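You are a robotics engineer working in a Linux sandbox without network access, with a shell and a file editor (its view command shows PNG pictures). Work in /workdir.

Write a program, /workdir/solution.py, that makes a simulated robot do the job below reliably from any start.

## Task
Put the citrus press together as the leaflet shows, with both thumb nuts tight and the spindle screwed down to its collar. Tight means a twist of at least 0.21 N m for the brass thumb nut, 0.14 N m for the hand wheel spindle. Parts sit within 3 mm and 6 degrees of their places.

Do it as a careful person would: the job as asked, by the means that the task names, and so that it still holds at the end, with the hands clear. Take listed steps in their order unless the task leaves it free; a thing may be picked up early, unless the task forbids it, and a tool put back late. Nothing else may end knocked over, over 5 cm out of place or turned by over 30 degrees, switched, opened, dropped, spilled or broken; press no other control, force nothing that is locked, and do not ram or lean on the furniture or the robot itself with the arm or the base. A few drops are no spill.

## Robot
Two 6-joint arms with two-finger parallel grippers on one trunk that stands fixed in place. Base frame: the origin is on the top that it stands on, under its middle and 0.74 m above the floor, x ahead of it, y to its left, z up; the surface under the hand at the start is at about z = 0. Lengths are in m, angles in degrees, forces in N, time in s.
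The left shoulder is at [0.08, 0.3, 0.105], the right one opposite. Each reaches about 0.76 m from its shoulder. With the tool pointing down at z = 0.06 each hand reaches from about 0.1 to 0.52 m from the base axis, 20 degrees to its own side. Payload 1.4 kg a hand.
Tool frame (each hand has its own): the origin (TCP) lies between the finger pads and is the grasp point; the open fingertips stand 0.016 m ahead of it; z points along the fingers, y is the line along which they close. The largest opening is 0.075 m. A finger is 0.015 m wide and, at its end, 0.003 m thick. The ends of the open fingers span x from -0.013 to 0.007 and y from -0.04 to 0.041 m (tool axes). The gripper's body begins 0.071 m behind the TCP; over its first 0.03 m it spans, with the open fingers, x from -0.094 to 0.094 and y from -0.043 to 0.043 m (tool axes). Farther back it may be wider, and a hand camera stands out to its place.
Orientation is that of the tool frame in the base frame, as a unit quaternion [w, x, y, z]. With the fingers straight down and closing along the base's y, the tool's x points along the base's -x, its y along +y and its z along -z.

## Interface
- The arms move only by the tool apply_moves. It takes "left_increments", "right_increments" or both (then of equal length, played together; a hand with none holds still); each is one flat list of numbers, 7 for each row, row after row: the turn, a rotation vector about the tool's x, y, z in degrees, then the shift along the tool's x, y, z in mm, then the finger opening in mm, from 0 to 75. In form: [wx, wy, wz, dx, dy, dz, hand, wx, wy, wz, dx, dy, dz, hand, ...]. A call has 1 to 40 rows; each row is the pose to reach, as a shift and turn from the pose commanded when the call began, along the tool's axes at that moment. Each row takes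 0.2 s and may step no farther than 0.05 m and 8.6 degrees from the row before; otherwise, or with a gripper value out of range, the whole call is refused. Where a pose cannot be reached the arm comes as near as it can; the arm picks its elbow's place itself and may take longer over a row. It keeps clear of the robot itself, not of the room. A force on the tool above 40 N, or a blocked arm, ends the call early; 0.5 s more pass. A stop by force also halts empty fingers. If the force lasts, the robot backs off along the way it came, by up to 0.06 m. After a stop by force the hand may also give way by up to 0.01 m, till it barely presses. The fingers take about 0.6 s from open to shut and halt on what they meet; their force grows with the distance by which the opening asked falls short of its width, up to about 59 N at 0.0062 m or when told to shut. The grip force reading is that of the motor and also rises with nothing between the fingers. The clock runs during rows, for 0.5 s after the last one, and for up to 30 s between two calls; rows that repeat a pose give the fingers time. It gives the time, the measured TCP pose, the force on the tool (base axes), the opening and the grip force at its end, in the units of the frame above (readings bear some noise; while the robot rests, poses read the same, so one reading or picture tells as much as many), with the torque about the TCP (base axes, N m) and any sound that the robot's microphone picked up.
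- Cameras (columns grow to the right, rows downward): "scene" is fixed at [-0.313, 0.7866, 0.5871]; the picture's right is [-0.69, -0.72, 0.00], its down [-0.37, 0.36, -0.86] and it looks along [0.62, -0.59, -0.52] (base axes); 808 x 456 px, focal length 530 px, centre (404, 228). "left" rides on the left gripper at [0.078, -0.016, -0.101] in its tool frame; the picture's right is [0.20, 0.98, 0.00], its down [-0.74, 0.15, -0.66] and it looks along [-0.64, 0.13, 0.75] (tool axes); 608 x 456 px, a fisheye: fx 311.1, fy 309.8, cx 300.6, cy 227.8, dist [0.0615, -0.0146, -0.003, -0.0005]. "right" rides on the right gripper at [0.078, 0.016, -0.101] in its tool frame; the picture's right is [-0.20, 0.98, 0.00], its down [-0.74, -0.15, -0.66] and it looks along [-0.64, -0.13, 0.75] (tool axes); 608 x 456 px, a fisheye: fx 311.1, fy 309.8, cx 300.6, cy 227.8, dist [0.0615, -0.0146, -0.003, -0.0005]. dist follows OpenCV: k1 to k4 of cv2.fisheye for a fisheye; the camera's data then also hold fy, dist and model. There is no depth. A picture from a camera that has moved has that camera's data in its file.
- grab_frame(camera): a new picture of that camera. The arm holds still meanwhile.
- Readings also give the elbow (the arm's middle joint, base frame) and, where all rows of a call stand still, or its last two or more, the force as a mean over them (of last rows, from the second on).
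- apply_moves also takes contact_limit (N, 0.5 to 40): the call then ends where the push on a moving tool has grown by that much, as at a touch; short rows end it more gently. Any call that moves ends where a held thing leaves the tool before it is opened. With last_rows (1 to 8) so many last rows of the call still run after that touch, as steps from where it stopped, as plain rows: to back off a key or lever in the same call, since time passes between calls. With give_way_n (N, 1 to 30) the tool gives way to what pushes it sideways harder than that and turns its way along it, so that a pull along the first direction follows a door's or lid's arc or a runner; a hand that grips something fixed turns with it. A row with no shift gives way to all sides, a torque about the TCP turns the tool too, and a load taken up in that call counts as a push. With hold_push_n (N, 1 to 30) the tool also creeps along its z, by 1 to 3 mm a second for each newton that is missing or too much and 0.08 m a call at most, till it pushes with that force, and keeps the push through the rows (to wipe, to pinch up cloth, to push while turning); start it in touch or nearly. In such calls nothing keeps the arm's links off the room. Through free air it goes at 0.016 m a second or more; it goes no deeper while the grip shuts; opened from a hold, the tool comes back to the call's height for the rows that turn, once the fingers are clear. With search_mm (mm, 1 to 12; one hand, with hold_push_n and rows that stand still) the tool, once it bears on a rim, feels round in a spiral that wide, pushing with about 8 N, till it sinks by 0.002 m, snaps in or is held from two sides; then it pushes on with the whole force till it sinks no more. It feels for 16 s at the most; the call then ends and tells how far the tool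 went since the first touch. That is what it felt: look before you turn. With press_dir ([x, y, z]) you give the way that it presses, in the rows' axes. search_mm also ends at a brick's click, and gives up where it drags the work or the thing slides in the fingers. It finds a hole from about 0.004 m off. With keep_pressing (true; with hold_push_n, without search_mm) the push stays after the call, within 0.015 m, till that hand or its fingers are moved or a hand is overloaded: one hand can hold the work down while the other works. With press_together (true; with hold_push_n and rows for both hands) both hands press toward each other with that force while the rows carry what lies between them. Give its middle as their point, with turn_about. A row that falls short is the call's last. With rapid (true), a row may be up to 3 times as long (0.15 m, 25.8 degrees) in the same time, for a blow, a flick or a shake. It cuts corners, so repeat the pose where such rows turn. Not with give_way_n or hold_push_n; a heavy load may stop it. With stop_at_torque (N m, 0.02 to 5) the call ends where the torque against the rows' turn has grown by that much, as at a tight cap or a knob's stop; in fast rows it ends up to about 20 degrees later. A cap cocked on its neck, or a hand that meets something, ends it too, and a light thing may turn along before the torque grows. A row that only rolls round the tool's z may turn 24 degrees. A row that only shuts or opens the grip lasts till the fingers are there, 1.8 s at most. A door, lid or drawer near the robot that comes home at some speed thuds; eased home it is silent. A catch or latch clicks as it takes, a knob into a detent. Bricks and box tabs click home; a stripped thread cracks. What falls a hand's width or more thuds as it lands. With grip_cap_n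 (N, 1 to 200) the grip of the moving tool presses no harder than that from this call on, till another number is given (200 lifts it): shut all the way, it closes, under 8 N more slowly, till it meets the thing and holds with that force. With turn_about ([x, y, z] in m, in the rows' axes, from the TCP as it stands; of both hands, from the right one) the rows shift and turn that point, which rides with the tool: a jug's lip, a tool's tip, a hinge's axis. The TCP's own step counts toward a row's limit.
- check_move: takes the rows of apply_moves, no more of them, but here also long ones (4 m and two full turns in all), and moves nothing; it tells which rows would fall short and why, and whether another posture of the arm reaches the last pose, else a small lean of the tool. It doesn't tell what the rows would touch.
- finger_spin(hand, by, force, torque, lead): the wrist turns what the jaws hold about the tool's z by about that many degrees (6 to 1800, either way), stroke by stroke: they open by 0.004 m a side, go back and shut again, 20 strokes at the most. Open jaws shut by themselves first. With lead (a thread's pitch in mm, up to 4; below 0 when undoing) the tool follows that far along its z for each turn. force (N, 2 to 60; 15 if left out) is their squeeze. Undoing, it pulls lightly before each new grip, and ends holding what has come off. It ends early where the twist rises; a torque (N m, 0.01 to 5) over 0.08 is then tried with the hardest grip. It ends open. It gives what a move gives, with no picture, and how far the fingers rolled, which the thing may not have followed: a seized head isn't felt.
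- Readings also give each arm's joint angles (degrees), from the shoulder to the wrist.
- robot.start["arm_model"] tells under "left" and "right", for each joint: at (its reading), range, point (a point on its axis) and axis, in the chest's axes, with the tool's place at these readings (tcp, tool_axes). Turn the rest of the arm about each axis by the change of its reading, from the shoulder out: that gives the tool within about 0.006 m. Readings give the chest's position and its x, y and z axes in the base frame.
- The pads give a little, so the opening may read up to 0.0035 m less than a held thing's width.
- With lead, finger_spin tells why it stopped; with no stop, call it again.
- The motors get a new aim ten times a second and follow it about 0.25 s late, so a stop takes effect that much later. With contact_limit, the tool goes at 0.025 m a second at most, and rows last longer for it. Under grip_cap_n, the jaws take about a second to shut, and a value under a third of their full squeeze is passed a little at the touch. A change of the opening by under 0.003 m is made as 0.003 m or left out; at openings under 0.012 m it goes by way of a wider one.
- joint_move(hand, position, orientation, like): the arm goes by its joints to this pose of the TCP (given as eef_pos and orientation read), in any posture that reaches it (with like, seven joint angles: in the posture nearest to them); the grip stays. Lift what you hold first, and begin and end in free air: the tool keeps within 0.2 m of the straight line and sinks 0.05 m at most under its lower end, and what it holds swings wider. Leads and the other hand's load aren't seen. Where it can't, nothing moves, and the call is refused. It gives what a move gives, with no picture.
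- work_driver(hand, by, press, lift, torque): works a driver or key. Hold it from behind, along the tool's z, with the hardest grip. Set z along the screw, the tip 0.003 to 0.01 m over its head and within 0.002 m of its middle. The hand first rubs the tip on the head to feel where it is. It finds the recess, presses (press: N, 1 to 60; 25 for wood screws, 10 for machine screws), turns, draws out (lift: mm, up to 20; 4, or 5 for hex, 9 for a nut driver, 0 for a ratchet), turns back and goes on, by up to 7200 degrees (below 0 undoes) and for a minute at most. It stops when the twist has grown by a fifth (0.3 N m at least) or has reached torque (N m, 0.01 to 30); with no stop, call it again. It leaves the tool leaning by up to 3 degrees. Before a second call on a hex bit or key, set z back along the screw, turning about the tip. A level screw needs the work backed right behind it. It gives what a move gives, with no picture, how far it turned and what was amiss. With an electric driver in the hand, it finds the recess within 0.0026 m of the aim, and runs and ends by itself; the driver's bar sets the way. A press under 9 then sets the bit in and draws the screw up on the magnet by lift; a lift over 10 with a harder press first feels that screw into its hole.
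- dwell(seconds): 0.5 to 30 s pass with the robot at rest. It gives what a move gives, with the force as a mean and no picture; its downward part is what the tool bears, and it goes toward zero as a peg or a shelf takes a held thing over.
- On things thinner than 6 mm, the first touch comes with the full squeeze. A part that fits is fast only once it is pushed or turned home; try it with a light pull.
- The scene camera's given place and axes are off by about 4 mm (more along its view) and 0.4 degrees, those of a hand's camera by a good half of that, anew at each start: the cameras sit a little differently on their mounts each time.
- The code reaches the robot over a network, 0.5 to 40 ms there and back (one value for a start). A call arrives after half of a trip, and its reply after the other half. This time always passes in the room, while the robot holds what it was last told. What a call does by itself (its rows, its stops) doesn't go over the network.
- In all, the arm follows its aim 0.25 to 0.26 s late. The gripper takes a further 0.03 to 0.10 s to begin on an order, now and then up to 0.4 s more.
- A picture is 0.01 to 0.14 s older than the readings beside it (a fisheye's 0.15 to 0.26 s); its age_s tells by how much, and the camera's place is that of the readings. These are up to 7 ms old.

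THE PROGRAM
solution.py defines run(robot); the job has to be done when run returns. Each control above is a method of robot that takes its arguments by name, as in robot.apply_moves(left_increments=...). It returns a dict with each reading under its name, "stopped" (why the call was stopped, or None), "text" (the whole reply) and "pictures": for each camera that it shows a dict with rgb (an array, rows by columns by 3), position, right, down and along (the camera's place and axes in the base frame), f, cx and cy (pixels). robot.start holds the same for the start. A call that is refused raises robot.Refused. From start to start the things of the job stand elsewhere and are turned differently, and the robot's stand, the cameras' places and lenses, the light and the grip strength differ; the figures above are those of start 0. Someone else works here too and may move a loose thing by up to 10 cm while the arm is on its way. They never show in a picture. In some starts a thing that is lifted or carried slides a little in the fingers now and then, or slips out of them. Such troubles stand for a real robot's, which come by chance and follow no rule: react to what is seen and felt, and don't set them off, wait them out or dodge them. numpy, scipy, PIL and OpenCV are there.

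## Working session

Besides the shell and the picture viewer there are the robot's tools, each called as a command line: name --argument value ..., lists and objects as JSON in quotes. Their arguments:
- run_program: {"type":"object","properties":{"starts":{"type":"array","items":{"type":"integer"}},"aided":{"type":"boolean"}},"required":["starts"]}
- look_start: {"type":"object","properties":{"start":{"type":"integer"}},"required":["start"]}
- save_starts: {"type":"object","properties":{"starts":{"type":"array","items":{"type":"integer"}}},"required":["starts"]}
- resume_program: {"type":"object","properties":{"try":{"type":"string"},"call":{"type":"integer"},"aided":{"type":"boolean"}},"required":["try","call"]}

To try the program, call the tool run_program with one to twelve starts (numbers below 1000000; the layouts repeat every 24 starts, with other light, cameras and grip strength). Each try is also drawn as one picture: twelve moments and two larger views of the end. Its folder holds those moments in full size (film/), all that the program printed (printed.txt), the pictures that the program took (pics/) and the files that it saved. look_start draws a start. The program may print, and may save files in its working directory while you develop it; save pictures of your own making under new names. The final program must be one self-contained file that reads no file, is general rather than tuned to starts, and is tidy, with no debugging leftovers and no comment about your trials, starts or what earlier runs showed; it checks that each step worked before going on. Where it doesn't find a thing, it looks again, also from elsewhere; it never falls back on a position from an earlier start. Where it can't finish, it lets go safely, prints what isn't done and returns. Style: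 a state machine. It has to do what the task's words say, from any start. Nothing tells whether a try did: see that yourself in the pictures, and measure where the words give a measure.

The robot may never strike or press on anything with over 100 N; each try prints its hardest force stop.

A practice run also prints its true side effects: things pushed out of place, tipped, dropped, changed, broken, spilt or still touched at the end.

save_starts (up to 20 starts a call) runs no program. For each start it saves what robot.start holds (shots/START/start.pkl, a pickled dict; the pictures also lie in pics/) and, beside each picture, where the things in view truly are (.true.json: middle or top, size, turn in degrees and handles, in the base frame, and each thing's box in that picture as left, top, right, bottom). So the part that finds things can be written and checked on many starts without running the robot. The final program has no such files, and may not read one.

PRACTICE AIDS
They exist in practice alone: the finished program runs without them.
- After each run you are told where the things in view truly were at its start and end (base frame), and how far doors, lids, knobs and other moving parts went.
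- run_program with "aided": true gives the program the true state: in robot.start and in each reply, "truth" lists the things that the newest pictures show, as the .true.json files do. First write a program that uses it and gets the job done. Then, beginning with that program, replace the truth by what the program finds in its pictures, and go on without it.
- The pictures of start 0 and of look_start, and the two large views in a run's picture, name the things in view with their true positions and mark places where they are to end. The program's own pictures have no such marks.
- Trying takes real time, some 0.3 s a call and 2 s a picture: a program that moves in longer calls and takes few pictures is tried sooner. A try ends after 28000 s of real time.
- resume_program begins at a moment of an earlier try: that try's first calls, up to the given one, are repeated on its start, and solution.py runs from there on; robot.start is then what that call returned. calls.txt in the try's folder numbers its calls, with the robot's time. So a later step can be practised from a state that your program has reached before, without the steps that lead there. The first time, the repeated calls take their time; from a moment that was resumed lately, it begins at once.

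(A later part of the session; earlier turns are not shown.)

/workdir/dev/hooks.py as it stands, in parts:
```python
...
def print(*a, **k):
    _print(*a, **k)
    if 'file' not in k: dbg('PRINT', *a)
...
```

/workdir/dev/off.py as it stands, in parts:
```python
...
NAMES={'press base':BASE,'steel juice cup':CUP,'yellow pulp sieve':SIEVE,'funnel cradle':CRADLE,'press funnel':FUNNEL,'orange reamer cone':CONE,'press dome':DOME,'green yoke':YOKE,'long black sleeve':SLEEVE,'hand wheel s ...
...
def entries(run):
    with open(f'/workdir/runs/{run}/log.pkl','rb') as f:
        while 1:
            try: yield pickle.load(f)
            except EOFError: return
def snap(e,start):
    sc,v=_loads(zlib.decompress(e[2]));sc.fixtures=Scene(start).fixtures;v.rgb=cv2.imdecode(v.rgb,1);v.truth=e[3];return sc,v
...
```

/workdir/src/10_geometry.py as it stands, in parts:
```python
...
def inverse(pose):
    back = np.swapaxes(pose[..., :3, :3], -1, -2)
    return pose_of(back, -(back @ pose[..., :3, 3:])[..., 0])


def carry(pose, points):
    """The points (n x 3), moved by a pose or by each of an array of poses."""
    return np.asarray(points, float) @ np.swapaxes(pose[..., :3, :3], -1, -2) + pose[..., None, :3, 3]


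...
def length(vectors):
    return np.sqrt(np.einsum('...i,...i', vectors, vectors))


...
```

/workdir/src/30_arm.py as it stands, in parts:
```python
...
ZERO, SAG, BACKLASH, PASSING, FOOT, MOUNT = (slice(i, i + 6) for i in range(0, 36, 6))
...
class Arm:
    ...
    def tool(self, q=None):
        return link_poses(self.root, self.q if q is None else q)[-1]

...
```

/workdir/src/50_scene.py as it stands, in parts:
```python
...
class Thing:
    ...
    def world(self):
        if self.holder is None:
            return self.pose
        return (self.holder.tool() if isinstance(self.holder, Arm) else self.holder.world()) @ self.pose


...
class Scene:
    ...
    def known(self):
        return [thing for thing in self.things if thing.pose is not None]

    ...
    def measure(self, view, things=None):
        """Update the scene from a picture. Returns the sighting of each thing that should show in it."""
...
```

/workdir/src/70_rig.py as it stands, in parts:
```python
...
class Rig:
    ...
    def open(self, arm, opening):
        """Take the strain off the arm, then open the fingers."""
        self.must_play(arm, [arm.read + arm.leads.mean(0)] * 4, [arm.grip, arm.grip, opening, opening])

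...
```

```bash
cd /workdir && ls runs | tail -20; cat dev/x2.py dev/see.py dev/off.py; for s in 4; do echo == $s; cat runs/015_start$s/printed.txt | cut -c1-220 | head -60; done
```

```text
011_start35
012_start0
012_start2
012_start4
013_start2
014_start2
015_start0
015_start1
015_start10
015_start11
015_start2
015_start3
015_start4
015_start5
015_start6
015_start7
015_start8
015_start9
016_start0
016_start2
PAD_FRICTION = 1.9
def _tighten(self):
    e,rig,sc,step=self.errand,self.rig,self.scene,self.steps[0];arm=e.arm;th=e.thing
    wide=gape(e.hold.width+SWING_ROOM);span=min(e.span,44)
    def note(tag,cut=None):
        L=rig.robot.last;p=arm.tool()[:3,3]-self.seat().world[:3,3]
        tz=L[arm.name+'_ft_torque'][2]+np.cross(p/1000,L[arm.name+'_force'])[2]
        want=self.seat().world@e.turned@e.hold.tool
        ang=-twist_of(arm.tool()@inverse(want))[2]
        v=rig.look(arm);f=sc.refit(v,sc.base,[0,0,3,3,3,0])
        dbg('  X',tag,'ang %.1f'%ang,'Tz %.2f'%tz,'open %.1f'%arm.opening,arm.squeeze,tr(th.name),tr('base',0),[L[k] for k in L if 'sound' in k and L[k]],cut or '')
        return ang
    def turn_by(span,pace,**k):
        n=int(np.ceil(span/pace));a=np.arange(1,n+1)/n*span
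        return rig.lead(arm,shift(z=max(self.height(),0))@self.seat().world@e.turned@turn(Z,-a)@e.hold.tool,push=0,relax=False,**k)
    def back(a):
        rig.open(arm,wide);self.swing(max(a,5),0,lift=2)
    turn_by(span,1.3,stop_at_torque=0.1);back(note('free'))
    second=th.kind is NUT and len(self.steps)==2
    for T in ((0.3,0.3) if second else (0.1,0.2,0.3,0.45) if th.kind is NUT else (0.07,0.14,0.2,0.3)):
        for k in range(5):
            rig.shut(arm,40);cut=turn_by(span,1.3,stop_at_torque=T);back(note('stop %.2f'%T,cut))
            if cut: break
    if not second:
        for F in (8,15,25):
            rig.shut(arm,F);cut=turn_by(min(span,22),1.3);back(note('grip %d'%F,cut))
    th.fitted=True
    self.withdraw(arm,th)
    return self.check
_tighten.__name__='tighten';Job.tighten=_tighten
"""see.py RUN call[:zoom] ... -> /tmp/a.png : pictures with the scene (after measuring) drawn in"""
exec(open('/workdir/dev/off.py').read())
run=sys.argv[1];want={int(a.split(':')[0]):a.split(':')[1:] for a in sys.argv[2:]};ims=[]
for e in entries(run):
    if e[0]=='start': st=e[1]
    if e[0]=='view' and e[1] in want:
        sc,v=snap(e,st);o=sc.measure(v);z=want[e[1]]
        print(e[1],v.arm.name,{t.name:(round(float(s.agreement),2),s.count) for t,s in o.items()})
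        if z:
            th=[t for t in sc.known() if t.name.startswith(z[0])];held=[t for t in th if isinstance(t.holder,Arm)]
            u=[v.lens.pixels(carry(inverse(v.camera())@t.world(),[t.kind.shape.middle]))[0] for t in held or th]
            u=min(u,key=lambda u:length(u-v.lens.centre));k=int(z[1]) if len(z)>1 else 4
            im=overlay(sc,v,k,flip=False);x,y=(u*k).astype(int);x=np.clip(x,300,im.shape[1]-300);y=np.clip(y,225,im.shape[0]-225)
            im=cv2.rotate(im[y-225:y+225,x-300:x+300],cv2.ROTATE_180)
        else: im=overlay(sc,v,1)
        ims.append(cv2.putText(im.copy(),str(e[1]),(5,20),0,.6,(0,255,255),2))
grid(ims,2 if len(ims)>1 else 1)
"""offline helpers: load the src library and replay recorded pictures"""
import pickle,glob,sys,time,numpy as np,cv2
sys.path.insert(0,'/workdir/dev')
for f in sorted(glob.glob('/workdir/src/*.py')): exec(compile(open(f).read(),f,'exec'))
np.set_printoptions(precision=2,linewidth=220,suppress=True)
NAMES={'press base':BASE,'steel juice cup':CUP,'yellow pulp sieve':SIEVE,'funnel cradle':CRADLE,'press funnel':FUNNEL,'orange reamer cone':CONE,'press dome':DOME,'green yoke':YOKE,'long black sleeve':SLEEVE,'hand wheel spindle':SPINDLE,'brass thumb nut':NUT,'beech peg board':BOARD,'leaflet':LEAFLET}
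def true_pose(t):
    k=NAMES[t['name']];c=np.array(t['centre'])*1000
    return shift(*c)@turn(Z,t['yaw'])@turn(Y,t['tilt'])@shift(z=-t['size'][2]*500)
def old_views(run,scene):
    import lib0
    L=pickle.load(open(f'/workdir/runs/{run}/log.pkl','rb'));V=[];arms={a.name:a for a in scene.arms}
    for e in L:
        if e[0]=='move':
            for a in scene.arms: a.take(e[4])
            arms[e[1]].aim=lib0.ik(e[1],e[2],e[3])
        if e[0]=='pic':
            p=dict(e[3]);p['rgb']=cv2.imdecode(p['png'],1)[:,:,::-1].copy();v=View(p,arms[e[1]],scene.other(arms[e[1]]));v.truth=e[5];v.tag=e[2];V.append(v)
    return V
def start_of(s): return pickle.load(open(f'/workdir/shots/{s}/start.pkl','rb'))
def overlay(scene,v,k=2,things=None,flip=True):
    im=cv2.resize((255*(v.rgb[:,:,::-1]/255.)**.75).astype(np.uint8),None,fx=k,fy=k,interpolation=cv2.INTER_CUBIC)
    for t in things or scene.known():
        w=t.world();P,_=scene.visible_edges(v,t,w)
        for u in v.lens.pixels(carry(inverse(v.camera())@w,P)):
            u=((u+.5)*k).astype(int);im[u[1]-(k>2):u[1]+1,u[0]-(k>2):u[0]+1]=(0,0,255) if t.kind.colour not in('orange',) else (255,0,0)
    return cv2.rotate(im,cv2.ROTATE_180) if flip else im
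def grid(ims,n,path='/tmp/a.png'):
    h=max(i.shape[0] for i in ims);w=max(i.shape[1] for i in ims)
    ims=[cv2.copyMakeBorder(i,0,h-i.shape[0],0,w-i.shape[1],cv2.BORDER_CONSTANT) for i in ims]
    while len(ims)%n: ims.append(np.zeros_like(ims[0]))
    cv2.imwrite(path,np.vstack([np.hstack(ims[i:i+n]) for i in range(0,len(ims),n)]))
def seed(scene,T,noise=0):
    used=set()
    for t in T:
        if t['name'] not in NAMES: continue
        th=[x for x in scene.all(NAMES[t['name']]) if x not in used][0];used.add(th)
        th.true=true_pose(t);scene.put(th,shift(*RANDOM.normal(size=2)*noise)@th.true,None,[.02,.02,3*bool(th.kind.period),3+noise,3+noise,.1] if th.kind is not SPINDLE else [2,2,3,3,3,1])
import zlib,io
_hk=open('/workdir/dev/hooks.py').read()
exec(_hk[:_hk.index('class _Robot')].replace("_G = globals()","_G = globals()\nclass _Robot: pass"))
def entries(run):
    with open(f'/workdir/runs/{run}/log.pkl','rb') as f:
        while 1:
            try: yield pickle.load(f)
            except EOFError: return
def snap(e,start):
    sc,v=_loads(zlib.decompress(e[2]));sc.fixtures=Scene(start).fixtures;v.rgb=cv2.imdecode(v.rgb,1);v.truth=e[3];return sc,v
def views_of(run):
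    """fresh scene + all views of a run, bound to it"""
    V=[]
    for e in entries(run):
        if e[0]=='start': st=e[1];sc=Scene(st)
        if e[0]=='view':
            _,v=snap(e,st);v.arm=sc.arms[v.arm.side<0];v.lens=v.arm.lens;v.arm_balls=getattr(v,'arm_balls',None) or v.other_arm;V.append(v)
    T={(t['name'],tuple(t['centre'])):t for t in st.get('truth',[])+[t for v in V for t in v.truth or []]}
    return sc,V,list(T.values()),st
def why(sc,arm,q,opening,ignore=()):
    c,r=arm.balls(q,opening);c=c[0];out=[((c[:,2]-r)[30:].min(),'floor',(c[:,2]-r)[30:].argmin()+30)]
    for n,(sh,p) in [('fix',f) for f in sc.fixtures]+[(t.name,(t.kind.shape,t.world())) for t in sc.known() if t not in ignore]:
        g=(sh.gap(carry(inverse(p),c))-r)[:-4 if n=='fix' else None];out.append((g.min(),n,g.argmin()))
    return [(round(g),n,int(i),c[i].round().astype(int).tolist()) for g,n,i in sorted(out)[:2]]
== 4
check: the cone sits 4.1 mm and 16 degrees off
check: the cone sits 1.5 mm and 7 degrees off
grasp: the fingers have not closed on the dome as they should
deliver: the hand has no room for the yoke
deliver: the hand has no room for the yoke
deliver: the hand has no room for the yoke
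line_up: the yoke is not in the hand
The yoke is not where it was.
grasp: the fingers have not closed on the yoke as they should
The yoke is not where it was.
screw: the nut does not go down its thread
reach: the left arm was stopped (left hand out of reach, approached as far as the arm can)
reach: the left arm was stopped (left hand out of reach, approached as far as the arm can)
reach: the left arm was stopped (left hand out of reach, approached as far as the arm can)
reach: the left arm was stopped (left hand out of reach, approached as far as the arm can)
reach: the left arm was stopped (left hand out of reach, approached as far as the arm can)
reach: the left arm was stopped (left hand out of reach, approached as far as the arm can)
reach: the left arm was stopped (left hand out of reach, approached as far as the arm can)
reach: the left arm was stopped (left hand out of reach, approached as far as the arm can)
Not done: nut, spindle
time 1642 cpu 93 left ['nut', 'spindle']
```

```bash
cd /workdir && grep -v "^\[[0-9]* [0-9]*s\]     see" runs/015_start4/dbg.txt | cut -c1-200 | sed -n 38,140p
```

```text
[115 237s] lower cpu 31
[116 239s]   sink 124.0 radius 0 -> 119.04 [-2.85  0.01]
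[117 241s]   sink 109.0 radius 0 -> 106.18 [-2.25 -0.2 ]
[118 246s]   sink 0 radius 0 -> 0.54 [-1.77  0.98]
[118 246s] release cpu 31
[120 249s] check cpu 31
[122 249s]   sits [0.24 0.76 0.42] tilt 0.7 [True, True] [([428, 250, 118], 168.0, 0)]
[122 249s] choose cpu 31
[122 249s] reach funnel left tilt 20 w 3.5  cpu 31
[131 268s] grasp cpu 32
[132 270s]   gripped funnel 3.2 of 3.5 54.9
[134 273s] deliver cpu 32
[136 278s] line_up cpu 33
[137 278s]   miss 3.36 sd [0.37 0.15 0.29]
[139 279s]   miss 0.62 sd [0.34 0.14 0.26]
[139 279s] lower cpu 33
[140 282s]   sink 23.0 radius 0 -> 17.74 [-3.13  1.14]
[146 289s]   sink 0 radius 0 -> 0.16 [-1.33  0.45]
[146 289s] release cpu 34
[148 292s] check cpu 34
[149 292s]   sits [ 0.92 -0.03  0.13] tilt 0.2 [True] [([428, 250, 118], 168.0, 0), ([427, 251, 118], -152.0, 0)]
[149 292s] choose cpu 34
[149 292s] reach cone left tilt 30 w 45  cpu 34
[156 303s] grasp cpu 35
[157 304s]   gripped cone 44.2 of 45 43.2
[159 308s] deliver cpu 35
[161 313s] line_up cpu 35
[164 319s]   miss 2.27 sd [0.22 0.15 0.16]
[170 324s]   miss 0.65 sd [0.2  0.15 0.15]
[170 324s] lower cpu 37
[171 327s]   sink 8.0 radius 0 -> 9.0 [-2.23  1.39]
[172 329s]   sink 0 radius 0 -> 1.26 [-2.3  0.9]
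[172 329s] release cpu 37
[174 332s] check cpu 37
[176 332s]   sits [ 3.8  -0.95  1.18] tilt 15.9 [True, True] [([426, 252, 148], 44.0, 0)]
[176 332s] PRINT check: the cone sits 4.1 mm and 16 degrees off
[176 332s] recover cpu 37
[178 336s] choose cpu 37
[178 336s] reach cone left tilt 10 w 45  cpu 38
[187 353s] grasp cpu 39
[188 354s]   gripped cone 45.3 of 45 43.8
[190 356s] deliver cpu 39
[192 360s] line_up cpu 39
[195 366s]   miss 1.31 sd [0.18 0.12 0.16]
[197 370s] lower cpu 41
[198 372s]   sink 8.0 radius 0 -> 5.46 [-2.39  0.4 ]
[199 374s]   sink 0 radius 0 -> 1.24 [-0.46  0.11]
[199 374s] release cpu 41
[201 378s] check cpu 41
[203 378s]   sits [0.72 0.73 1.07] tilt 7.1 [True, True] [([428, 250, 148], 7.0, 0)]
[203 378s] PRINT check: the cone sits 1.5 mm and 7 degrees off
[203 378s] recover cpu 41
[205 381s] choose cpu 41
[205 381s] reach cone left tilt 20 w 45  cpu 41
[211 394s] grasp cpu 42
[212 396s]   gripped cone 44.6 of 45 43.1
[214 398s] deliver cpu 43
[216 402s] line_up cpu 43
[219 409s]   miss 0.57 sd [0.17 0.11 0.15]
[219 409s] lower cpu 44
[220 411s]   sink 8.0 radius 0 -> 5.34 [-3.23  0.58]
[221 413s]   sink 0 radius 0 -> 0.9 [-1.66  0.26]
[221 413s] release cpu 44
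[223 417s] check cpu 44
[225 417s]   sits [ 1.31 -0.01  0.84] tilt 0.8 [True, True] [([427, 251, 148], -38.0, 0)]
[225 417s] choose cpu 45
[225 417s] reach dome left tilt 30 w 19.6  cpu 45
[231 433s] grasp cpu 45
[232 435s]   gripped dome 0.0 of 19.6 39.0
[232 435s] PRINT grasp: the fingers have not closed on the dome as they should
[232 435s] recover cpu 46
[234 439s] choose cpu 46
[234 439s] reach dome left tilt 40 w 19.6  cpu 46
[239 445s] grasp cpu 46
[240 447s]   gripped dome 18.4 of 19.6 42.6
[242 450s] deliver cpu 46
[244 458s] line_up cpu 46
[245 458s]   miss 4.2 sd [0.44 0.14 0.25]
[247 460s]   miss 2.71 sd [0.45 0.15 0.24]
[250 462s]   miss 1.11 sd [0.44 0.14 0.26]
[250 462s] lower cpu 47
[251 465s]   sink 33.0 radius 0 -> 28.39 [-4.34  3.41]
[256 471s]   sink 0 radius 0 -> 0.77 [-0.9   0.42]
[256 471s] release cpu 47
[258 475s] check cpu 47
[259 475s]   sits [ 1.06 -1.1  -0.38] tilt 0.7 [True] [([427, 252, 159], -88.0, 0)]
[259 475s] choose cpu 48
[259 475s] reach sleeve left tilt 40 w 18.2  cpu 48
[265 485s] grasp cpu 48
[266 486s]   gripped sleeve 17.7 of 18.2 43.6
[268 490s] deliver cpu 48
[270 496s] line_up cpu 48
[273 502s]   miss 1.78 sd [0.25 0.18 0.23]
[276 503s]   miss 0.24 sd [0.22 0.17 0.22]
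[276 503s] lower cpu 50
[277 506s]   sink 112.0 radius 0 -> 109.51 [-1.75  0.68]
[278 508s]   sink 97.0 radius 0 -> 95.23 [-0.3   0.02]
[279 512s]   sink 0 radius 0 -> 1.28 [ 0.54 -0.35]
[279 512s] release cpu 50
[281 516s] check cpu 50
[283 516s]   sits [-1.19 -0.11  0.31] tilt 0.3 [True, True] [([358, 266, 169], -21.0, 0), ([311, -78, 55], -125.0, 0)]
[283 516s] choose cpu 50
[283 516s] reach sleeve left tilt 40 w 18.2  cpu 50
```

```bash
cd /workdir && grep -n "^\[17[4-6] \|^\[20[1-3] \|^\[22[3-9] \|^\[23[0-2] " runs/015_start4/dbg.txt | cut -c1-200; python3 dev/see.py 015_start4 175:cone:3 176:cone:3 229:dome:3 230:dome:3 2>&1 | tail -5
```

```text
184:[174 332s] check cpu 37
185:[175 332s]     see 175 l cone:0.34
186:[175 332s]     see 175 l cone:0.44
187:[175 332s]     see 175 l cone:0.57
188:[175 332s]     see 175 l base:0.51 leaf:0.62 peg :0.80 yoke:0.62 siev:0.63 slee:0.92 crad:0.50 funn:0.69
189:[176 332s]     see 176 r cone:0.44
190:[176 332s]     see 176 r cone:0.45
191:[176 332s]     see 176 r cone:0.47
192:[176 332s]     see 176 r base:0.69 crad:0.51 funn:0.58
193:[176 332s]   sits [ 3.8  -0.95  1.18] tilt 15.9 [True, True] [([426, 252, 148], 44.0, 0)]
194:[176 332s] PRINT check: the cone sits 4.1 mm and 16 degrees off
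195:[176 332s] recover cpu 37
225:[201 378s] check cpu 41
226:[202 378s]     see 202 l cone:0.43
227:[202 378s]     see 202 l cone:0.46
228:[202 378s]     see 202 l cone:0.51
229:[202 378s]     see 202 l base:0.47 leaf:0.50 peg :0.77 yoke:0.61 siev:0.59 slee:0.88 crad:0.60 funn:0.62
230:[203 378s]     see 203 r cone:0.21
231:[203 378s]     see 203 r cone:0.57
232:[203 378s]     see 203 r base:0.62 leaf:0.46 yoke:0.59 siev:0.61 crad:0.34 funn:0.53 cup:0.60
233:[203 378s]   sits [0.72 0.73 1.07] tilt 7.1 [True, True] [([428, 250, 148], 7.0, 0)]
234:[203 378s] PRINT check: the cone sits 1.5 mm and 7 degrees off
235:[203 378s] recover cpu 41
263:[223 417s] check cpu 44
264:[224 417s]     see 224 l cone:0.47
265:[224 417s]     see 224 l base:0.52 leaf:0.57 yoke:0.59 siev:0.61 crad:0.51 funn:0.59 cup:0.75
266:[225 417s]     see 225 r cone:0.61
267:[225 417s]     see 225 r base:0.71 leaf:0.58 yoke:0.57 siev:0.31 crad:0.44 funn:0.60
268:[225 417s]   sits [ 1.31 -0.01  0.84] tilt 0.8 [True, True] [([427, 251, 148], -38.0, 0)]
269:[225 417s] choose cpu 45
270:[225 417s] reach dome left tilt 30 w 19.6  cpu 45
271:[228 429s]     see 228 l dome:0.45
272:[228 429s]     see 228 l 
273:[231 433s]     see 231 l dome:0.44
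274:[231 433s]     see 231 l dome:0.44
275:[231 433s]     see 231 l dome:0.44
276:[231 433s]     see 231 l 
277:[231 433s] grasp cpu 45
278:[232 435s]   gripped dome 0.0 of 19.6 39.0
279:[232 435s] PRINT grasp: the fingers have not closed on the dome as they should
280:[232 435s] recover cpu 46
175 left {'base': (0.5, 165), 'leaflet': (0.61, 150), 'peg board': (0.8, 26), 'yoke': (0.62, 104), 'sieve': (0.63, 23), 'cone': (0.3, 40), 'sleeve': (0.92, 17), 'cradle': (0.49, 111), 'funnel': (0.66, 144)}
176 right {'base': (0.7, 151), 'cone': (0.41, 51), 'cradle': (0.51, 116), 'funnel': (0.58, 138)}
```

```bash
cd /workdir && python3 dev/see.py 015_start4 175:cone:3 176:cone:3 228:dome:2 231:dome:2 2>&1 | tail -5
```

```text
175 left {'base': (0.5, 165), 'leaflet': (0.61, 150), 'peg board': (0.8, 26), 'yoke': (0.62, 104), 'sieve': (0.63, 23), 'cone': (0.3, 40), 'sleeve': (0.92, 17), 'cradle': (0.49, 111), 'funnel': (0.66, 144)}
176 right {'base': (0.7, 151), 'cone': (0.41, 51), 'cradle': (0.51, 116), 'funnel': (0.58, 138)}
228 left {'dome': (0.45, 86)}
231 left {'dome': (0.43, 147)}
```

View /tmp/a.png

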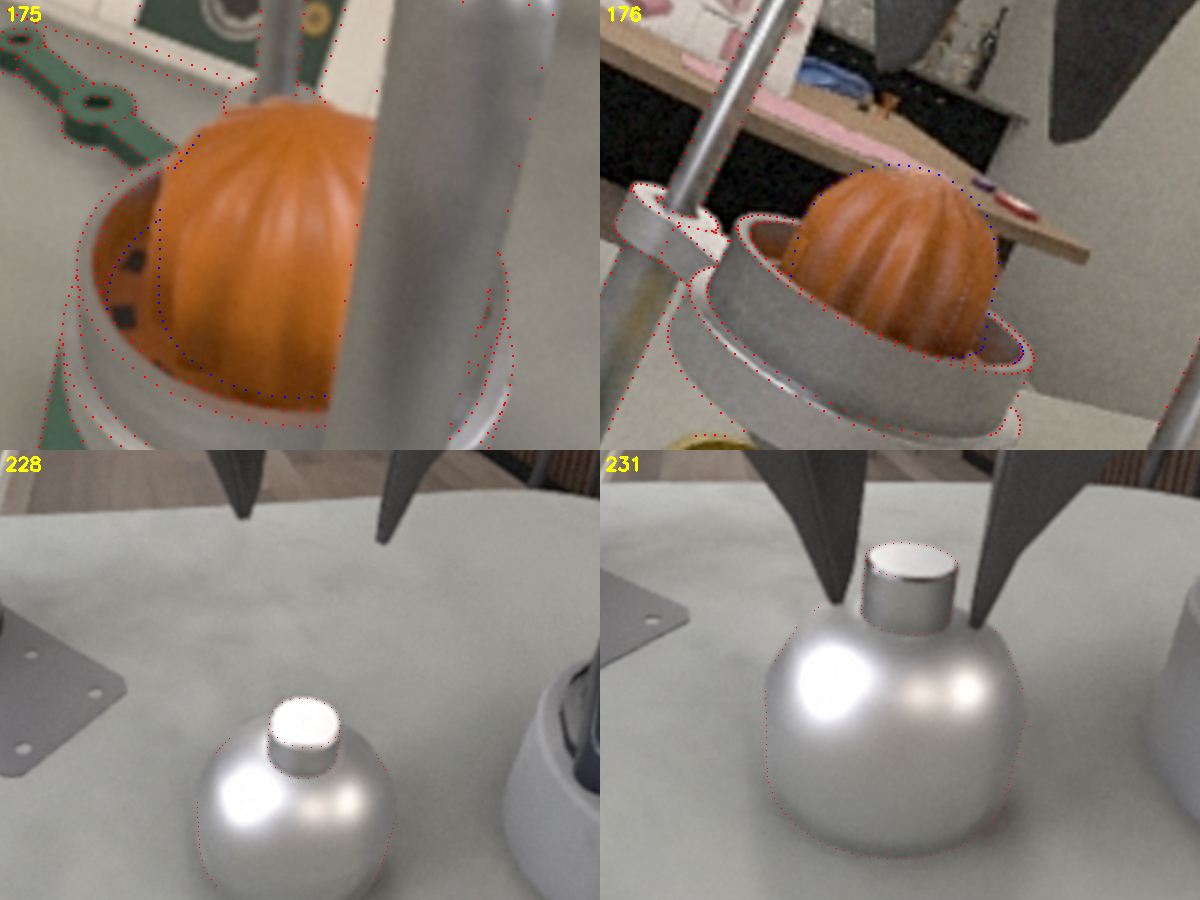

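```bash
cd /workdir && cat > dev/g1.py <<'EOF'
"""g1.py RUN part c0 c1: tool vs part at views; calls"""
exec(open('/workdir/dev/off.py').read())
run,name,c0,c1=sys.argv[1],sys.argv[2],int(sys.argv[3]),int(sys.argv[4])
for e in entries(run):
    if e[0]=='start': st=e[1]
    if e[0]=='call' and c0<=e[1]<=c1 and e[2]!='grab_frame':
        k=e[3];a='left' if 'left_increments' in k else 'right';r=np.reshape(k[a+'_increments'],(-1,7));R=e[4]
        print(e[1],a,len(r),'last',r[-1].round(1),'pos',(np.array(R[a+'_eef_pos'])*1000).round(1),'F',R[a+'_force'],'open',R[a+'_opening'],R[a+'_gripper_force'],{x:y for x,y in k.items() if 'incr' not in x},R['stopped'] or '',[R[x] for x in R if 'sound' in x and R[x]] or '')
    if e[0]=='view' and c0<=e[1]<=c1:
        sc,v=snap(e,st);th=[t for t in sc.known() if t.name.startswith(name)]
        if not th: continue
        th=min(th,key=lambda t:length(t.world()[:3,3]-v.arm.tool()[:3,3]))
        sc.measure(v)
        T=[t for t in v.truth or [] if NAMES.get(t['name']) is th.kind]
        print('  view',e[1],v.arm.name,'part in tool',(inverse(v.arm.tool())@th.world())[:3,3].round(1),'tool-part',(v.arm.tool()-th.world())[:3,3].round(1),'est',carry(th.world(),[th.kind.shape.middle])[0].round(1),'true',[((np.array(t['centre'])*1000).round(0).tolist(),t['yaw'],t['tilt']) for t in T],'mount',v.arm.calibration[MOUNT].round(1))
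EOF
python3 dev/g1.py 015_start4 dome 226 242
```

```text
226 right 26 last [  99.     2.1   56.8  133.2   97.8 -603.    75. ] pos [ 224.9 -407.4  345. ] F [1.7, 0.4, 1.1] open 0.075 0.0 {}  
227 left 27 last [  78.4   -3.3  139.2  327.4 -397.6  -95.9   28.6] pos [  54.2 -118.6  143. ] F [-0.4, 6.1, -3.6] open 0.0276 0.1 {}  
  view 228 left part in tool [ 59.6  -4.  124.7] tool-part [  9.7   1.  137.9] est [  46.7 -111.8   29. ] true [([56.0, -109.0, 29.0], 132.0, 0)] mount [ 0.2  0.2 -0.1  0.7 -0.3  2.7]
229 left 3 last [ 0.  -0.   0.  -0.9 -0.7 -0.1 28.6] pos [  50.1 -118.5  141.1] F [0.2, 3.5, -2.5] open 0.0276 0.0 {}  
230 left 10 last [ 0.1  0.1 -0.1 36.8 -2.9 61.9 28.6] pos [  50.2 -118.2   68. ] F [-0.8, -1.1, -0.6] open 0.0276 0.1 {}  
  view 231 left part in tool [25.8  0.5 56.5] tool-part [ 5.2  1.7 61.9] est [  47.  -111.2   29. ] true [([56.0, -109.0, 29.0], 132.0, 0)] mount [ 0.2  0.2 -0.1  0.7 -0.3  2.7]
232 left 3 last [0. 0. 0. 0. 0. 0. 0.] pos [  50.6 -118.5   68.9] F [0.7, -1.7, 1.2] open 0.0 39.0 {'grip_cap_n': 45}  
233 left 4 last [-0.1  0.2  0.   0.6  0.4 -0.3 28.6] pos [  50.6 -118.2   68.8] F [-0.7, 3.3, -2.0] open 0.029 0.1 {}  
234 left 8 last [  0.1   0.    0.  -20.9   1.2 -36.1  28.6] pos [  51.1 -118.4  112.8] F [-1.3, 4.0, -1.0] open 0.029 0.1 {}  
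235 left 4 last [  0.1 -10.2  -0.1 -13.8   0.7 -26.8  28.6] pos [  52.  -117.7  139.8] F [-2.5, 3.8, -2.4] open 0.029 0.0 {}  
  view 236 left part in tool [ 81.   -0.5 106.7] tool-part [  5.2   1.  133.9] est [  47.3 -111.1   29. ] true [([31.0, -123.0, 29.0], 120.0, 0)] mount [ 0.2  0.2 -0.1  0.7 -0.3  2.7]
237 left 10 last [  0.   -0.2   0.1 -21.6   6.3  18.3  28.6] pos [  26.6 -130.3  141.7] F [1.3, -4.3, 0.9] open 0.029 0.1 {}  
238 left 10 last [-0.   0.   0.1 47.  -2.4 54.1 28.6] pos [  26.5 -131.6   70.8] F [-1.9, 5.5, -1.6] open 0.029 0.0 {}  
  view 239 left part in tool [35.6 -0.8 53.3] tool-part [ 6.9  0.8 63.7] est [  22.1 -124.3   29. ] true [([31.0, -123.0, 29.0], 120.0, 0)] mount [ 0.2  0.2 -0.1  0.7 -0.3  2.7]
240 left 3 last [0. 0. 0. 0. 0. 0. 0.] pos [  26.5 -131.7   70.9] F [-0.2, 0.4, -0.3] open 0.0184 42.6 {'grip_cap_n': 45}  
241 left 14 last [  0.1   0.    0.1 -47.6   3.  -54.8   0. ] pos [  28.6 -131.   140.9] F [-0.5, 1.3, -0.9] open 0.0184 43.0 {}  
  view 242 left part in tool [34.9 -0.1 53.5] tool-part [ 7.2  1.5 63.4] est [  23.5 -125.    99.5] true [([33.0, -123.0, 99.0], 120.0, 1)] mount [ 0.2  0.2 -0.1  0.7 -0.3  2.7]
```

```bash
cd /workdir && grep -h "gripped" runs/015_*/dbg.txt | awk '{print $4, $5, $7}' | sort | awk '{a[$1" "$3]=a[$1" "$3]" "$2} END{for(k in a) print k":"a[k]}'; grep -n "not closed\|no room\|not in the hand" runs/015_*/dbg.txt | cut -c1-150
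```

```text
cup 56: 55.8 56.1 56.1 56.2 56.4 56.5 56.6 56.6 56.7 56.7 56.8 56.8 56.9
cradle 8: 7.0 7.0 7.2 7.2 7.5 7.7 7.8 7.8 7.8 7.8 8.3
spindle 15.5: 0.0 0.0 15.4
sieve 59: 57.2 57.3 57.4 57.4 57.6 57.6 57.6 57.6 57.7 57.8 57.8 57.8
dome 19.6: 0.0 18.3 18.3 18.3 18.4 18.5 18.5 18.6 18.7 18.9
nut 28: 26.1 26.2 26.2 26.3 26.4 26.4 26.4 26.5 26.6 26.7 26.7 26.7 26.7
sleeve 18.2: 17.6 17.7 17.7 17.7 17.7 17.7 17.7 17.8 17.9 17.9 17.9 18.0 18.0 18.0 18.0
cone 45: 44.1 44.1 44.2 44.2 44.2 44.6 44.6 44.8 44.9 45.0 45.3 45.4
yoke 25: 24.8
yoke 16: 15.6
yoke 34: 0.0 33.1 33.1 33.1 33.1 33.3 33.3
spindle 48: 47.6 47.8 48.4 48.9
funnel 3.5: 2.1 2.3 2.4 2.6 3.0 3.0 3.1 3.2 3.5
runs/015_start4/dbg.txt:279:[232 435s] PRINT grasp: the fingers have not closed on the dome as they should
runs/015_start4/dbg.txt:405:[326 596s] PRINT deliver: the hand has no room for the yoke
runs/015_start4/dbg.txt:410:[328 598s] PRINT deliver: the hand has no room for the yoke
runs/015_start4/dbg.txt:415:[330 600s] PRINT deliver: the hand has no room for the yoke
runs/015_start4/dbg.txt:433:[340 617s] PRINT line_up: the yoke is not in the hand
runs/015_start4/dbg.txt:451:[362 663s] PRINT grasp: the fingers have not closed on the yoke as they should
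runs/015_start6/dbg.txt:31:[57 130s] PRINT deliver: the hand has no room for the cup
runs/015_start6/dbg.txt:36:[59 132s] PRINT deliver: the hand has no room for the cup
runs/015_start6/dbg.txt:41:[61 134s] PRINT deliver: the hand has no room for the cup
runs/015_start7/dbg.txt:539:[522 1287s] PRINT grasp: the fingers have not closed on the spindle as they should
runs/015_start7/dbg.txt:561:[544 1330s] PRINT grasp: the fingers have not closed on the spindle as they should
```

```bash
cd /workdir && grep -v "^\[[0-9]* [0-9]*s\]     see" runs/015_start4/dbg.txt | cut -c1-160 | sed -n 152,215p
```

```text
[310 568s] check cpu 52
[312 568s]   sits [ 0.05 -0.28  0.04] tilt 0.8 [True, True] [([358, 266, 169], -21.0, 0), ([498, 235, 169], -28.0, 0)]
[312 568s] choose cpu 53
[312 568s] reach yoke left tilt 44 w 25 relay cpu 54
[323 591s] grasp cpu 55
[324 593s]   gripped yoke 24.8 of 25 43.4
[326 596s] deliver cpu 55
[326 596s] PRINT deliver: the hand has no room for the yoke
[326 596s] recover cpu 55
[328 598s] deliver cpu 55
[328 598s] PRINT deliver: the hand has no room for the yoke
[328 598s] recover cpu 55
[330 600s] deliver cpu 56
[330 600s] PRINT deliver: the hand has no room for the yoke
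[330 600s] recover cpu 56
[332 601s] set_aside cpu 56
[332 601s] deliver cpu 56
[333 606s] line_up cpu 57
[334 606s]   miss 14.39 sd [0.54 0.93 0.25]
[340 617s] PRINT line_up: the yoke is not in the hand
[340 617s] recover cpu 57
[343 620s] PRINT The yoke is not where it was.
[343 620s] search cpu 57
[349 637s] choose cpu 59
[349 637s] reach yoke left tilt 44 w 34  cpu 59
[361 661s] grasp cpu 60
[362 663s]   gripped yoke 0.0 of 34 34.4
[362 663s] PRINT grasp: the fingers have not closed on the yoke as they should
[362 663s] recover cpu 60
[364 672s] choose cpu 60
[364 672s] reach yoke left tilt 38 w 34  cpu 60
[367 674s] PRINT The yoke is not where it was.
[367 674s] search cpu 61
[408 791s] choose cpu 78
[408 791s] reach yoke left tilt 32 w 16  cpu 78
[420 816s] grasp cpu 78
[421 818s]   gripped yoke 15.6 of 16 44.8
[423 821s] deliver cpu 79
[425 827s] line_up cpu 79
[428 832s]   miss 4.91 sd [0.2  0.16 0.16]
[435 842s]   miss 2.85 sd [0.19 0.16 0.15]
[441 847s]   miss 1.44 sd [0.19 0.16 0.15]
[446 853s] lower cpu 81
[447 855s]   sink 22.0 radius 0 -> 18.53 [-1.45  0.86]
[448 857s]   sink 7.0 radius 0 -> 3.0 [-0.26  0.6 ]
[449 858s]   sink 0 radius 0 -> 0.09 [ 0.33 -0.44]
[449 858s] release cpu 81
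[451 862s] check cpu 81
[453 862s]   sits [ 0.13  0.1  -0.01] tilt 0.1 [True, True] [([428, 250, 221], -12.0, 180)]
[453 862s] choose cpu 81
[453 862s] reach nut left tilt 44 w 28  cpu 81
[462 880s] grasp cpu 83
[463 881s]   gripped nut 26.5 of 28 43.3
[465 884s] deliver cpu 83
[467 890s] line_up cpu 83
[470 896s]   miss 2.08 sd [0.33 0.45 0.22]
[473 897s]   miss 0.77 sd [0.39 0.51 0.27]
[475 900s] lower cpu 85
[476 902s]   sink 8.0 radius 0 -> 8.02 [-0.74 -1.55]
[476 902s] start_thread cpu 85
[477 903s]   push 7.95
[478 909s]   started 105.0 7.71
[478 909s] release cpu 85
[480 913s] check cpu 85
```

```bash
cd /workdir && python3 dev/g1.py 015_start4 yoke 321 342 | cut -c1-230;  python3 dev/g1.py 015_start4 yoke 358 364 | cut -c1-230
```

```text
321 left 3 last [ 0.1 -0.1 -0.2 -1.2  0.   0.3 34. ] pos [610.9 220.8  23.1] F [0.3, -1.3, -0.2] open 0.0338 0.0 {}  
322 left 3 last [-0.  -0.  -0.1 -0.8  0.3  0.2 34. ] pos [610.7 220.9  23. ] F [-3.2, 0.8, -2.0] open 0.0338 0.1 {}  
323 left 3 last [ 0.  -0.1 -0.1 -0.8  0.2  0.2 34. ] pos [612.  220.9  23.3] F [2.9, -1.9, 0.6] open 0.0338 0.1 {}  
324 left 3 last [0. 0. 0. 0. 0. 0. 0.] pos [611.7 221.1  23.3] F [2.4, -1.7, 0.1] open 0.0248 43.4 {'grip_cap_n': 45}  
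325 left 14 last [  0.1   0.1   0.2 -49.4  -4.2 -51.    0. ] pos [604.9 220.2  90.5] F [-17.7, 6.0, -6.6] open 0.0248 42.7 {}  
  view 326 left part in tool [-36.4 -19.8  72.2] tool-part [-64.1 -44.   29.7] est [661.7 264.6  60.8] true [([668.0, 265.0, 63.0], -147.0, 9)] mount [ 0.2  0.2 -0.1  0.7 -0.4  2.9]
  view 327 left part in tool [-36.4 -19.8  72.3] tool-part [-64.2 -44.   29.8] est [661.8 264.7  60.7] true [([668.0, 265.0, 64.0], -147.0, 9)] mount [ 0.2  0.2 -0.1  0.7 -0.4  2.9]
328 left 3 last [-0.8  1.7  1.3  6.8  4.8 -0.8  0. ] pos [598.2 219.7  81. ] F [-17.6, 5.6, -7.9] open 0.0248 42.2 {}  
  view 329 left part in tool [-36.  -19.7  72.8] tool-part [-63.1 -43.5  33.2] est [654.7 263.6  48.9] true [([660.0, 264.0, 50.0], -147.0, 12)] mount [ 0.2  0.2 -0.1  0.7 -0.4  2.9]
330 left 3 last [-0.7  1.7  1.2  9.1  3.9  2.8  0. ] pos [591.7 218.4  71.4] F [-6.2, 1.6, -3.0] open 0.0248 43.1 {}  
  view 331 left part in tool [-35.5 -19.6  73.2] tool-part [-61.8 -42.8  36.7] est [646.9 261.6  36.3] true [([652.0, 262.0, 37.0], -147.0, 14)] mount [ 0.2  0.2 -0.1  0.7 -0.4  2.9]
332 left 3 last [-0.5  1.8  1.   9.7  3.1  3.   0. ] pos [587.6 216.9  66. ] F [1.7, -2.0, -1.4] open 0.0248 42.8 {}  
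333 left 22 last [  98.5  -12.5   89.3  268.2   52.7 -322.6    0. ] pos [280.  -45.7 132.4] F [3.9, -3.5, -0.2] open 0.0248 42.2 {}  
  view 334 left part in tool [-35.5 -19.3  73.5] tool-part [ 9.1 80.7 21. ] est [ 268.5 -121.   108.9] true [([278.0, -112.0, 87.0], 83.0, 21)] mount [ 0.2  0.2 -0.1  0.7 -0.4  2.9]
335 left 8 last [-0.   1.6  0.2  0.6 -0.7  1.6  0. ] pos [276.3 -47.6 134.7] F [-0.1, -0.1, -2.0] open 0.0248 42.6 {}  
336 left 8 last [ 0.2 -0.3  0.1 -1.8 -0.4  0.7  0. ] pos [275.4 -48.1 133.9] F [-3.3, 3.0, -4.7] open 0.0248 41.8 {}  
337 left 8 last [ 0.1 -0.3  0.1 -2.1 -0.2  0.3  0. ] pos [275.1 -50.9 136.9] F [-0.7, 0.1, -3.8] open 0.0248 42.8 {}  
338 left 7 last [ 0.  -0.3  0.2 -2.   0.4 -0.   0. ] pos [278.2 -52.9 140. ] F [0.8, -1.6, -1.1] open 0.0248 42.7 {}  
339 left 6 last [ 0.1 -0.3  0.1 -2.1 -0.2  0.1  0. ] pos [276.6 -54.6 142.2] F [4.7, -5.4, 0.0] open 0.0248 42.3 {}  
  view 340 left part in tool [-39.1 -19.4  70.6] tool-part [11.7 80.7 15.8] est [ 261.5 -130.3  124. ] true [([271.0, -121.0, 96.0], 81.0, 21)] mount [ 0.2  0.2 -0.1  0.7 -0.4  2.9]
  view 341 left part in tool [-39.1 -19.4  70.6] tool-part [11.7 80.7 15.8] est [ 261.6 -130.4  123.9] true [([271.0, -121.0, 96.0], 81.0, 21)] mount [ 0.2  0.2 -0.1  0.7 -0.4  2.9]
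342 left 4 last [ 0.2  0.7 -0.4  2.9 -1.6 -0.7 34. ] pos [278.5 -56.9 147.2] F [0.7, -1.9, -0.1] open 0.0338 0.1 {}  
358 left 7 last [-0.4  0.2  0.1  1.   1.8  2.1 43. ] pos [ 216.3 -101.3   35. ] F [-1.7, 2.8, 4.1] open 0.043 0.0 {}  
359 left 7 last [-0.4  0.2  0.2  0.9  1.9  2.1 43. ] pos [ 216.4 -101.3   35.1] F [-2.5, -5.9, 6.7] open 0.043 0.1 {}  
360 left 7 last [-0.5  0.2  0.2  1.   2.1  2.1 43. ] pos [ 216.6 -101.4   34.9] F [-3.0, -1.5, 5.9] open 0.043 0.0 {}  
361 left 7 last [-0.5  0.2  0.3  1.1  2.1  2.  43. ] pos [ 217.8 -100.1   34.1] F [-3.5, 3.8, 5.5] open 0.043 0.1 {}  
362 left 3 last [0. 0. 0. 0. 0. 0. 0.] pos [219.6 -93.8  27.3] F [-1.1, 4.8, 2.0] open 0.0 34.4 {'grip_cap_n': 45}  
363 left 4 last [ 0.   0.1 -0.4 -3.4  0.8  0.8 43. ] pos [221.2 -94.7  29.6] F [-2.5, -1.0, 4.6] open 0.0055 0.0 {}  
364 left 10 last [  0.4  -0.5  -0.3 -47.8  -6.  -49.5  43. ] pos [222.  -89.5  79.6] F [-0.1, 7.4, -3.7] open 0.0067 0.1 {}  
```

```bash
cd /workdir && python3 dev/g1.py 015_start7 spindle 516 527 | cut -c1-230; python3 dev/g1.py 015_start7 spindle 538 547 | cut -c1-230
```

```text
516 right 6 last [ 0.9 -0.4  1.3  0.1  0.3  0.5 24.5] pos [410.8  32.8 118.5] F [6.9, 2.5, 0.7] open 0.0246 0.0 {}  
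517 right 10 last [  0.1  -0.1  -0.   51.6 -16.8  46.9  24.5] pos [413.4  32.8  51.7] F [0.3, 0.0, -0.1] open 0.0246 0.0 {}  
  view 518 right part in tool [  3.5 -69.4  27.9] tool-part [-60.1 -18.9  40.6] est [435.7  42.7  15.6] true [([440.0, 47.0, 16.0], 44.0, 72)] mount [-0.3  0.3 -0.1 -0.9  2.7 -3.7]
519 right 7 last [ 2.8 -1.2  3.3 -6.6  1.9  8.4 24.5] pos [410.3  41.8  47.9] F [-2.6, -1.5, -0.6] open 0.0246 0.1 {}  
520 right 3 last [ 0.   0.1  0.1  0.1 -0.1  0.4 24.5] pos [410.3  41.3  48.2] F [-3.5, -1.7, -1.5] open 0.0246 0.1 {}  
521 right 3 last [ 0.  -0.1 -0.3 -0.6 -0.2  0.5 24.5] pos [411.5  42.3  48.1] F [-7.7, -3.1, -1.6] open 0.0246 0.1 {}  
522 right 3 last [0. 0. 0. 0. 0. 0. 0.] pos [411.4  42.7  48.4] F [0.1, -0.2, 0.1] open 0.0 42.4 {'grip_cap_n': 45}  
523 right 4 last [ 0.  -0.  -0.2  0.1 -0.2 -0.1 24.5] pos [411.2  42.8  48.5] F [0.2, 0.1, 0.8] open 0.0249 0.1 {}  
524 right 9 last [ -0.    0.   -0.  -34.4  10.9 -31.   24.5] pos [409.5  42.2  90.5] F [-5.1, -2.2, -1.1] open 0.0249 0.0 {}  
525 right 5 last [ -0.1   7.3   0.3 -22.1   5.1 -15.4  24.5] pos [412.9  45.7 126.3] F [-11.0, -5.8, -4.4] open 0.0249 0.1 {}  
  view 526 right part in tool [ 46.4 -90.1  82.3] tool-part [-61.  -11.  114.9] est [436.5  50.   15.6] true [([448.0, 69.0, 16.0], 63.0, 72)] mount [-0.3  0.3 -0.1 -0.9  2.7 -3.7]
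527 right 3 last [ 0.6 -1.1  0.2 -3.5  0.  -4.1 24.5] pos [414.2  46.5 127.6] F [-4.0, -2.3, -2.3] open 0.0249 0.1 {}  
  view 538 right part in tool [ 31.7 -74.9  27.5] tool-part [-48.6  34.5  61.7] est [445.4  71.5  14.7] true [([453.0, 76.0, 16.0], 66.0, 72)] mount [-0.3  0.3 -0.1 -0.9  2.6 -3.8]
539 right 10 last [ 1.9 -0.7  3.4  1.   1.1  3.4 24.5] pos [427.4  98.5  75.4] F [5.5, 3.4, 4.8] open 0.0238 0.1 {}  
540 right 10 last [ 0.2  0.5  0.1  3.2 -1.1  1.3 24.5] pos [427.9  99.2  74.9] F [-1.4, -1.5, 2.7] open 0.0238 0.0 {}  
541 right 10 last [ 0.2  0.5  0.2  3.2 -0.9  1.2 24.5] pos [427.7  99.   75.2] F [6.4, 3.7, 5.2] open 0.0238 0.0 {}  
542 right 10 last [ 0.2  0.5  0.1  3.2 -1.2  1.2 24.5] pos [428.1  97.8  75.1] F [6.7, 5.0, 5.1] open 0.0238 0.0 {}  
543 right 10 last [ 0.2  0.5  0.2  3.2 -1.1  1.2 24.5] pos [428.7  98.5  74.4] F [-1.2, -2.1, 3.8] open 0.0238 0.1 {}  
544 right 3 last [0. 0. 0. 0. 0. 0. 0.] pos [430.6  96.1  72.9] F [2.2, 1.1, 4.2] open 0.0 42.7 {'grip_cap_n': 45}  
545 right 4 last [  0.4  -4.7  -1.9 -23.1   0.3  -3.2  24.5] pos [430.2  94.1  69.2] F [0.4, 0.4, 1.5] open 0.0249 0.2 {}  
546 right 8 last [  0.2   0.1   0.  -17.5   6.5 -19.5  24.5] pos [424.   87.2  78.8] F [1.0, 0.7, -0.2] open 0.0249 0.1 {}  
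547 right 15 last [-29.4  12.1 -83.8 -10.7   4.6  -9.8  57. ] pos [428.8  86.7 101.3] F [-6.6, -6.2, -3.7] open 0.0571 0.0 {}  
```

```bash
cd /workdir && grep -v "^\[[0-9]* [0-9]*s\]     see" runs/015_start8/dbg.txt | cut -c1-150 | awk '/reach yoke/{f=1} f' | grep -v "stroke\| X " | head -120; grep -c stroke runs/015_start8/dbg.txt
```

```text
[295 511s] reach yoke left tilt 38 w 34  cpu 48
[302 526s] grasp cpu 49
[303 528s]   gripped yoke 33.3 of 34 45.5
[305 531s] deliver cpu 50
[307 536s] line_up cpu 50
[310 541s]   miss 5.27 sd [0.13 0.17 0.15]
[317 549s]   miss 4.45 sd [0.13 0.16 0.14]
[323 554s]   miss 0.97 sd [0.12 0.16 0.14]
[326 558s] lower cpu 52
[327 560s]   sink 22.0 radius 0 -> 18.26 [-1.47  1.42]
[328 562s]   sink 7.0 radius 0 -> 3.65 [-0.46  0.46]
[329 564s]   sink 0 radius 0 -> 0.39 [-0.4 -0.7]
[329 564s] release cpu 52
[331 568s] check cpu 52
[333 568s]   sits [-0.42  0.36  0.09] tilt 0.2 [True, True] [([371, 181, 221], -90.0, 0)]
[333 568s] choose cpu 52
[333 568s] reach nut left tilt 44 w 28  cpu 53
[341 584s] grasp cpu 53
[342 586s]   gripped nut 26.4 of 28 44.5
[344 589s] deliver cpu 53
[346 597s] line_up cpu 53
[349 602s]   miss 1.19 sd [0.37 0.38 0.24]
[354 608s] lower cpu 54
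[355 610s]   sink 8.0 radius 0 -> 7.87 [-0.18 -0.71]
[355 610s] start_thread cpu 54
[356 611s]   push 8.02
[357 617s]   started 97.5 7.94
[357 617s] release cpu 54
[359 620s] check cpu 54
[361 620s]   sits [-0.14  0.15  7.8 ] tilt 0.7 [True, True] [([372, 254, 243], 43.0, 0)]
[361 620s] choose cpu 55
[361 620s] take_up cpu 55
[364 632s]   swing left tilt 60 112.5
[366 634s] screw cpu 55
[377 691s]   height 5.07 of 5.645667627339833 [([372, 254, 241], -156.0, 0)]
[388 750s]   height 3.07 of 3.115634848313107 [([372, 254, 239], 17.0, 0)]
[399 808s]   height 1.32 of 1.1153604261676264 [([372, 254, 237], -172.0, 0)]
[410 866s]   height -0.23 of -0.6299454471145793 [([372, 254, 236], 133.0, 0)]
[410 866s] tighten cpu 57
[450 946s] check cpu 57
[451 946s]   sits [-0.85  0.67  0.47] tilt 0.4 [True] [([372, 254, 236], 115.0, 0)]
[451 946s] choose cpu 58
[451 946s] reach nut left tilt 44 w 28  cpu 58
[457 957s] grasp cpu 59
[458 958s]   gripped nut 26.7 of 28 45.3
[460 962s] deliver cpu 59
[462 967s] line_up cpu 59
[465 971s]   miss 2.49 sd [0.44 0.3  0.2 ]
[470 976s]   miss 0.58 sd [0.4  0.26 0.19]
[470 976s] lower cpu 61
[471 978s]   sink 8.0 radius 0 -> 8.07 [-0.56  0.25]
[471 978s] start_thread cpu 61
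[472 980s]   push 7.83
[473 985s]   started 105.0 8.06
[473 985s] release cpu 61
[475 988s] check cpu 61
[477 988s]   sits [0.44 0.03 7.68] tilt 0.3 [True, True] [([372, 254, 236], 115.0, 0), ([372, 110, 243], 118.0, 0)]
[477 988s] choose cpu 61
[477 988s] take_up cpu 61
[480 1000s]   swing left tilt 44 105.0
[482 1002s] screw cpu 62
[493 1057s]   height 6.08 of 6.037381507062454 [([372, 254, 236], 115.0, 0), ([372, 110, 241], -36.0, 0)]
[504 1113s]   height 4.38 of 4.261878306747766 [([372, 254, 236], 115.0, 0), ([372, 110, 239], 166.0, 0)]
[515 1169s]   height 2.57 of 2.552791833544821 [([372, 254, 236], 115.0, 0), ([372, 110, 238], 11.0, 0)]
[526 1226s]   height 0.87 of 0.7426657161000114 [([372, 254, 236], 115.0, 0), ([372, 110, 236], -141.0, 0)]
[535 1271s]   height 0.82 of -0.5899691909240421 [([372, 254, 236], 115.0, 0), ([371, 110, 236], -146.0, 0)]
[535 1271s] tighten cpu 64
[550 1315s] check cpu 64
[551 1315s]   sits [-0.26  0.99  0.78] tilt 0.3 [True] [([372, 254, 236], 115.0, 0), ([371, 110, 236], -157.0, 0)]
[551 1315s] choose cpu 64
[551 1315s] reach spindle right tilt 92 w 48  cpu 64
[558 1328s] grasp cpu 65
[559 1330s]   gripped spindle 48.9 of 48 41.4
[561 1333s] deliver cpu 66
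[563 1341s] line_up cpu 66
[566 1343s]   miss 10.2 sd [0.49 0.27 0.25]
[570 1348s]   miss 1.49 sd [0.19 0.22 0.15]
[575 1354s] lower cpu 68
[576 1357s]   sink 31.0 radius 0 -> 23.61 [ 0.59 -0.89]
[576 1357s] start_thread cpu 68
[577 1358s]   push 14.38
[578 1359s]   push 8.88
[579 1360s]   push 8.54
[580 1363s]   started 45.0 8.61
[580 1363s] release cpu 68
[582 1367s] check cpu 68
[584 1367s]   sits [ 0.16 -2.1   8.86] tilt 0.5 [True, True] [([371, 181, 239], -112.0, 0)]
[584 1367s] choose cpu 69
[584 1367s] take_up cpu 69
[587 1376s]   swing right tilt 92 127.5
[589 1379s] screw cpu 69
[600 1438s]   height 4.79 of 5.452133327890863 [([371, 181, 236], -23.0, 0)]
[611 1497s]   height 2.43 of -0.5211169621004217 [([371, 181, 233], 98.0, 0)]
[618 1534s]   height 0.71 of -0.7611334383604742 [([371, 181, 232], 98.0, 0)]
[618 1534s] tighten cpu 71
[713 1838s] check cpu 73
[714 1838s]   sits [ 1.77  0.96 -0.83] tilt 0.8 [True] [([373, 180, 229], -113.0, 0)]
[714 1838s] choose cpu 73
[714 1838s] finish cpu 73
[715 1844s] PRINT The press is put together.
57
```

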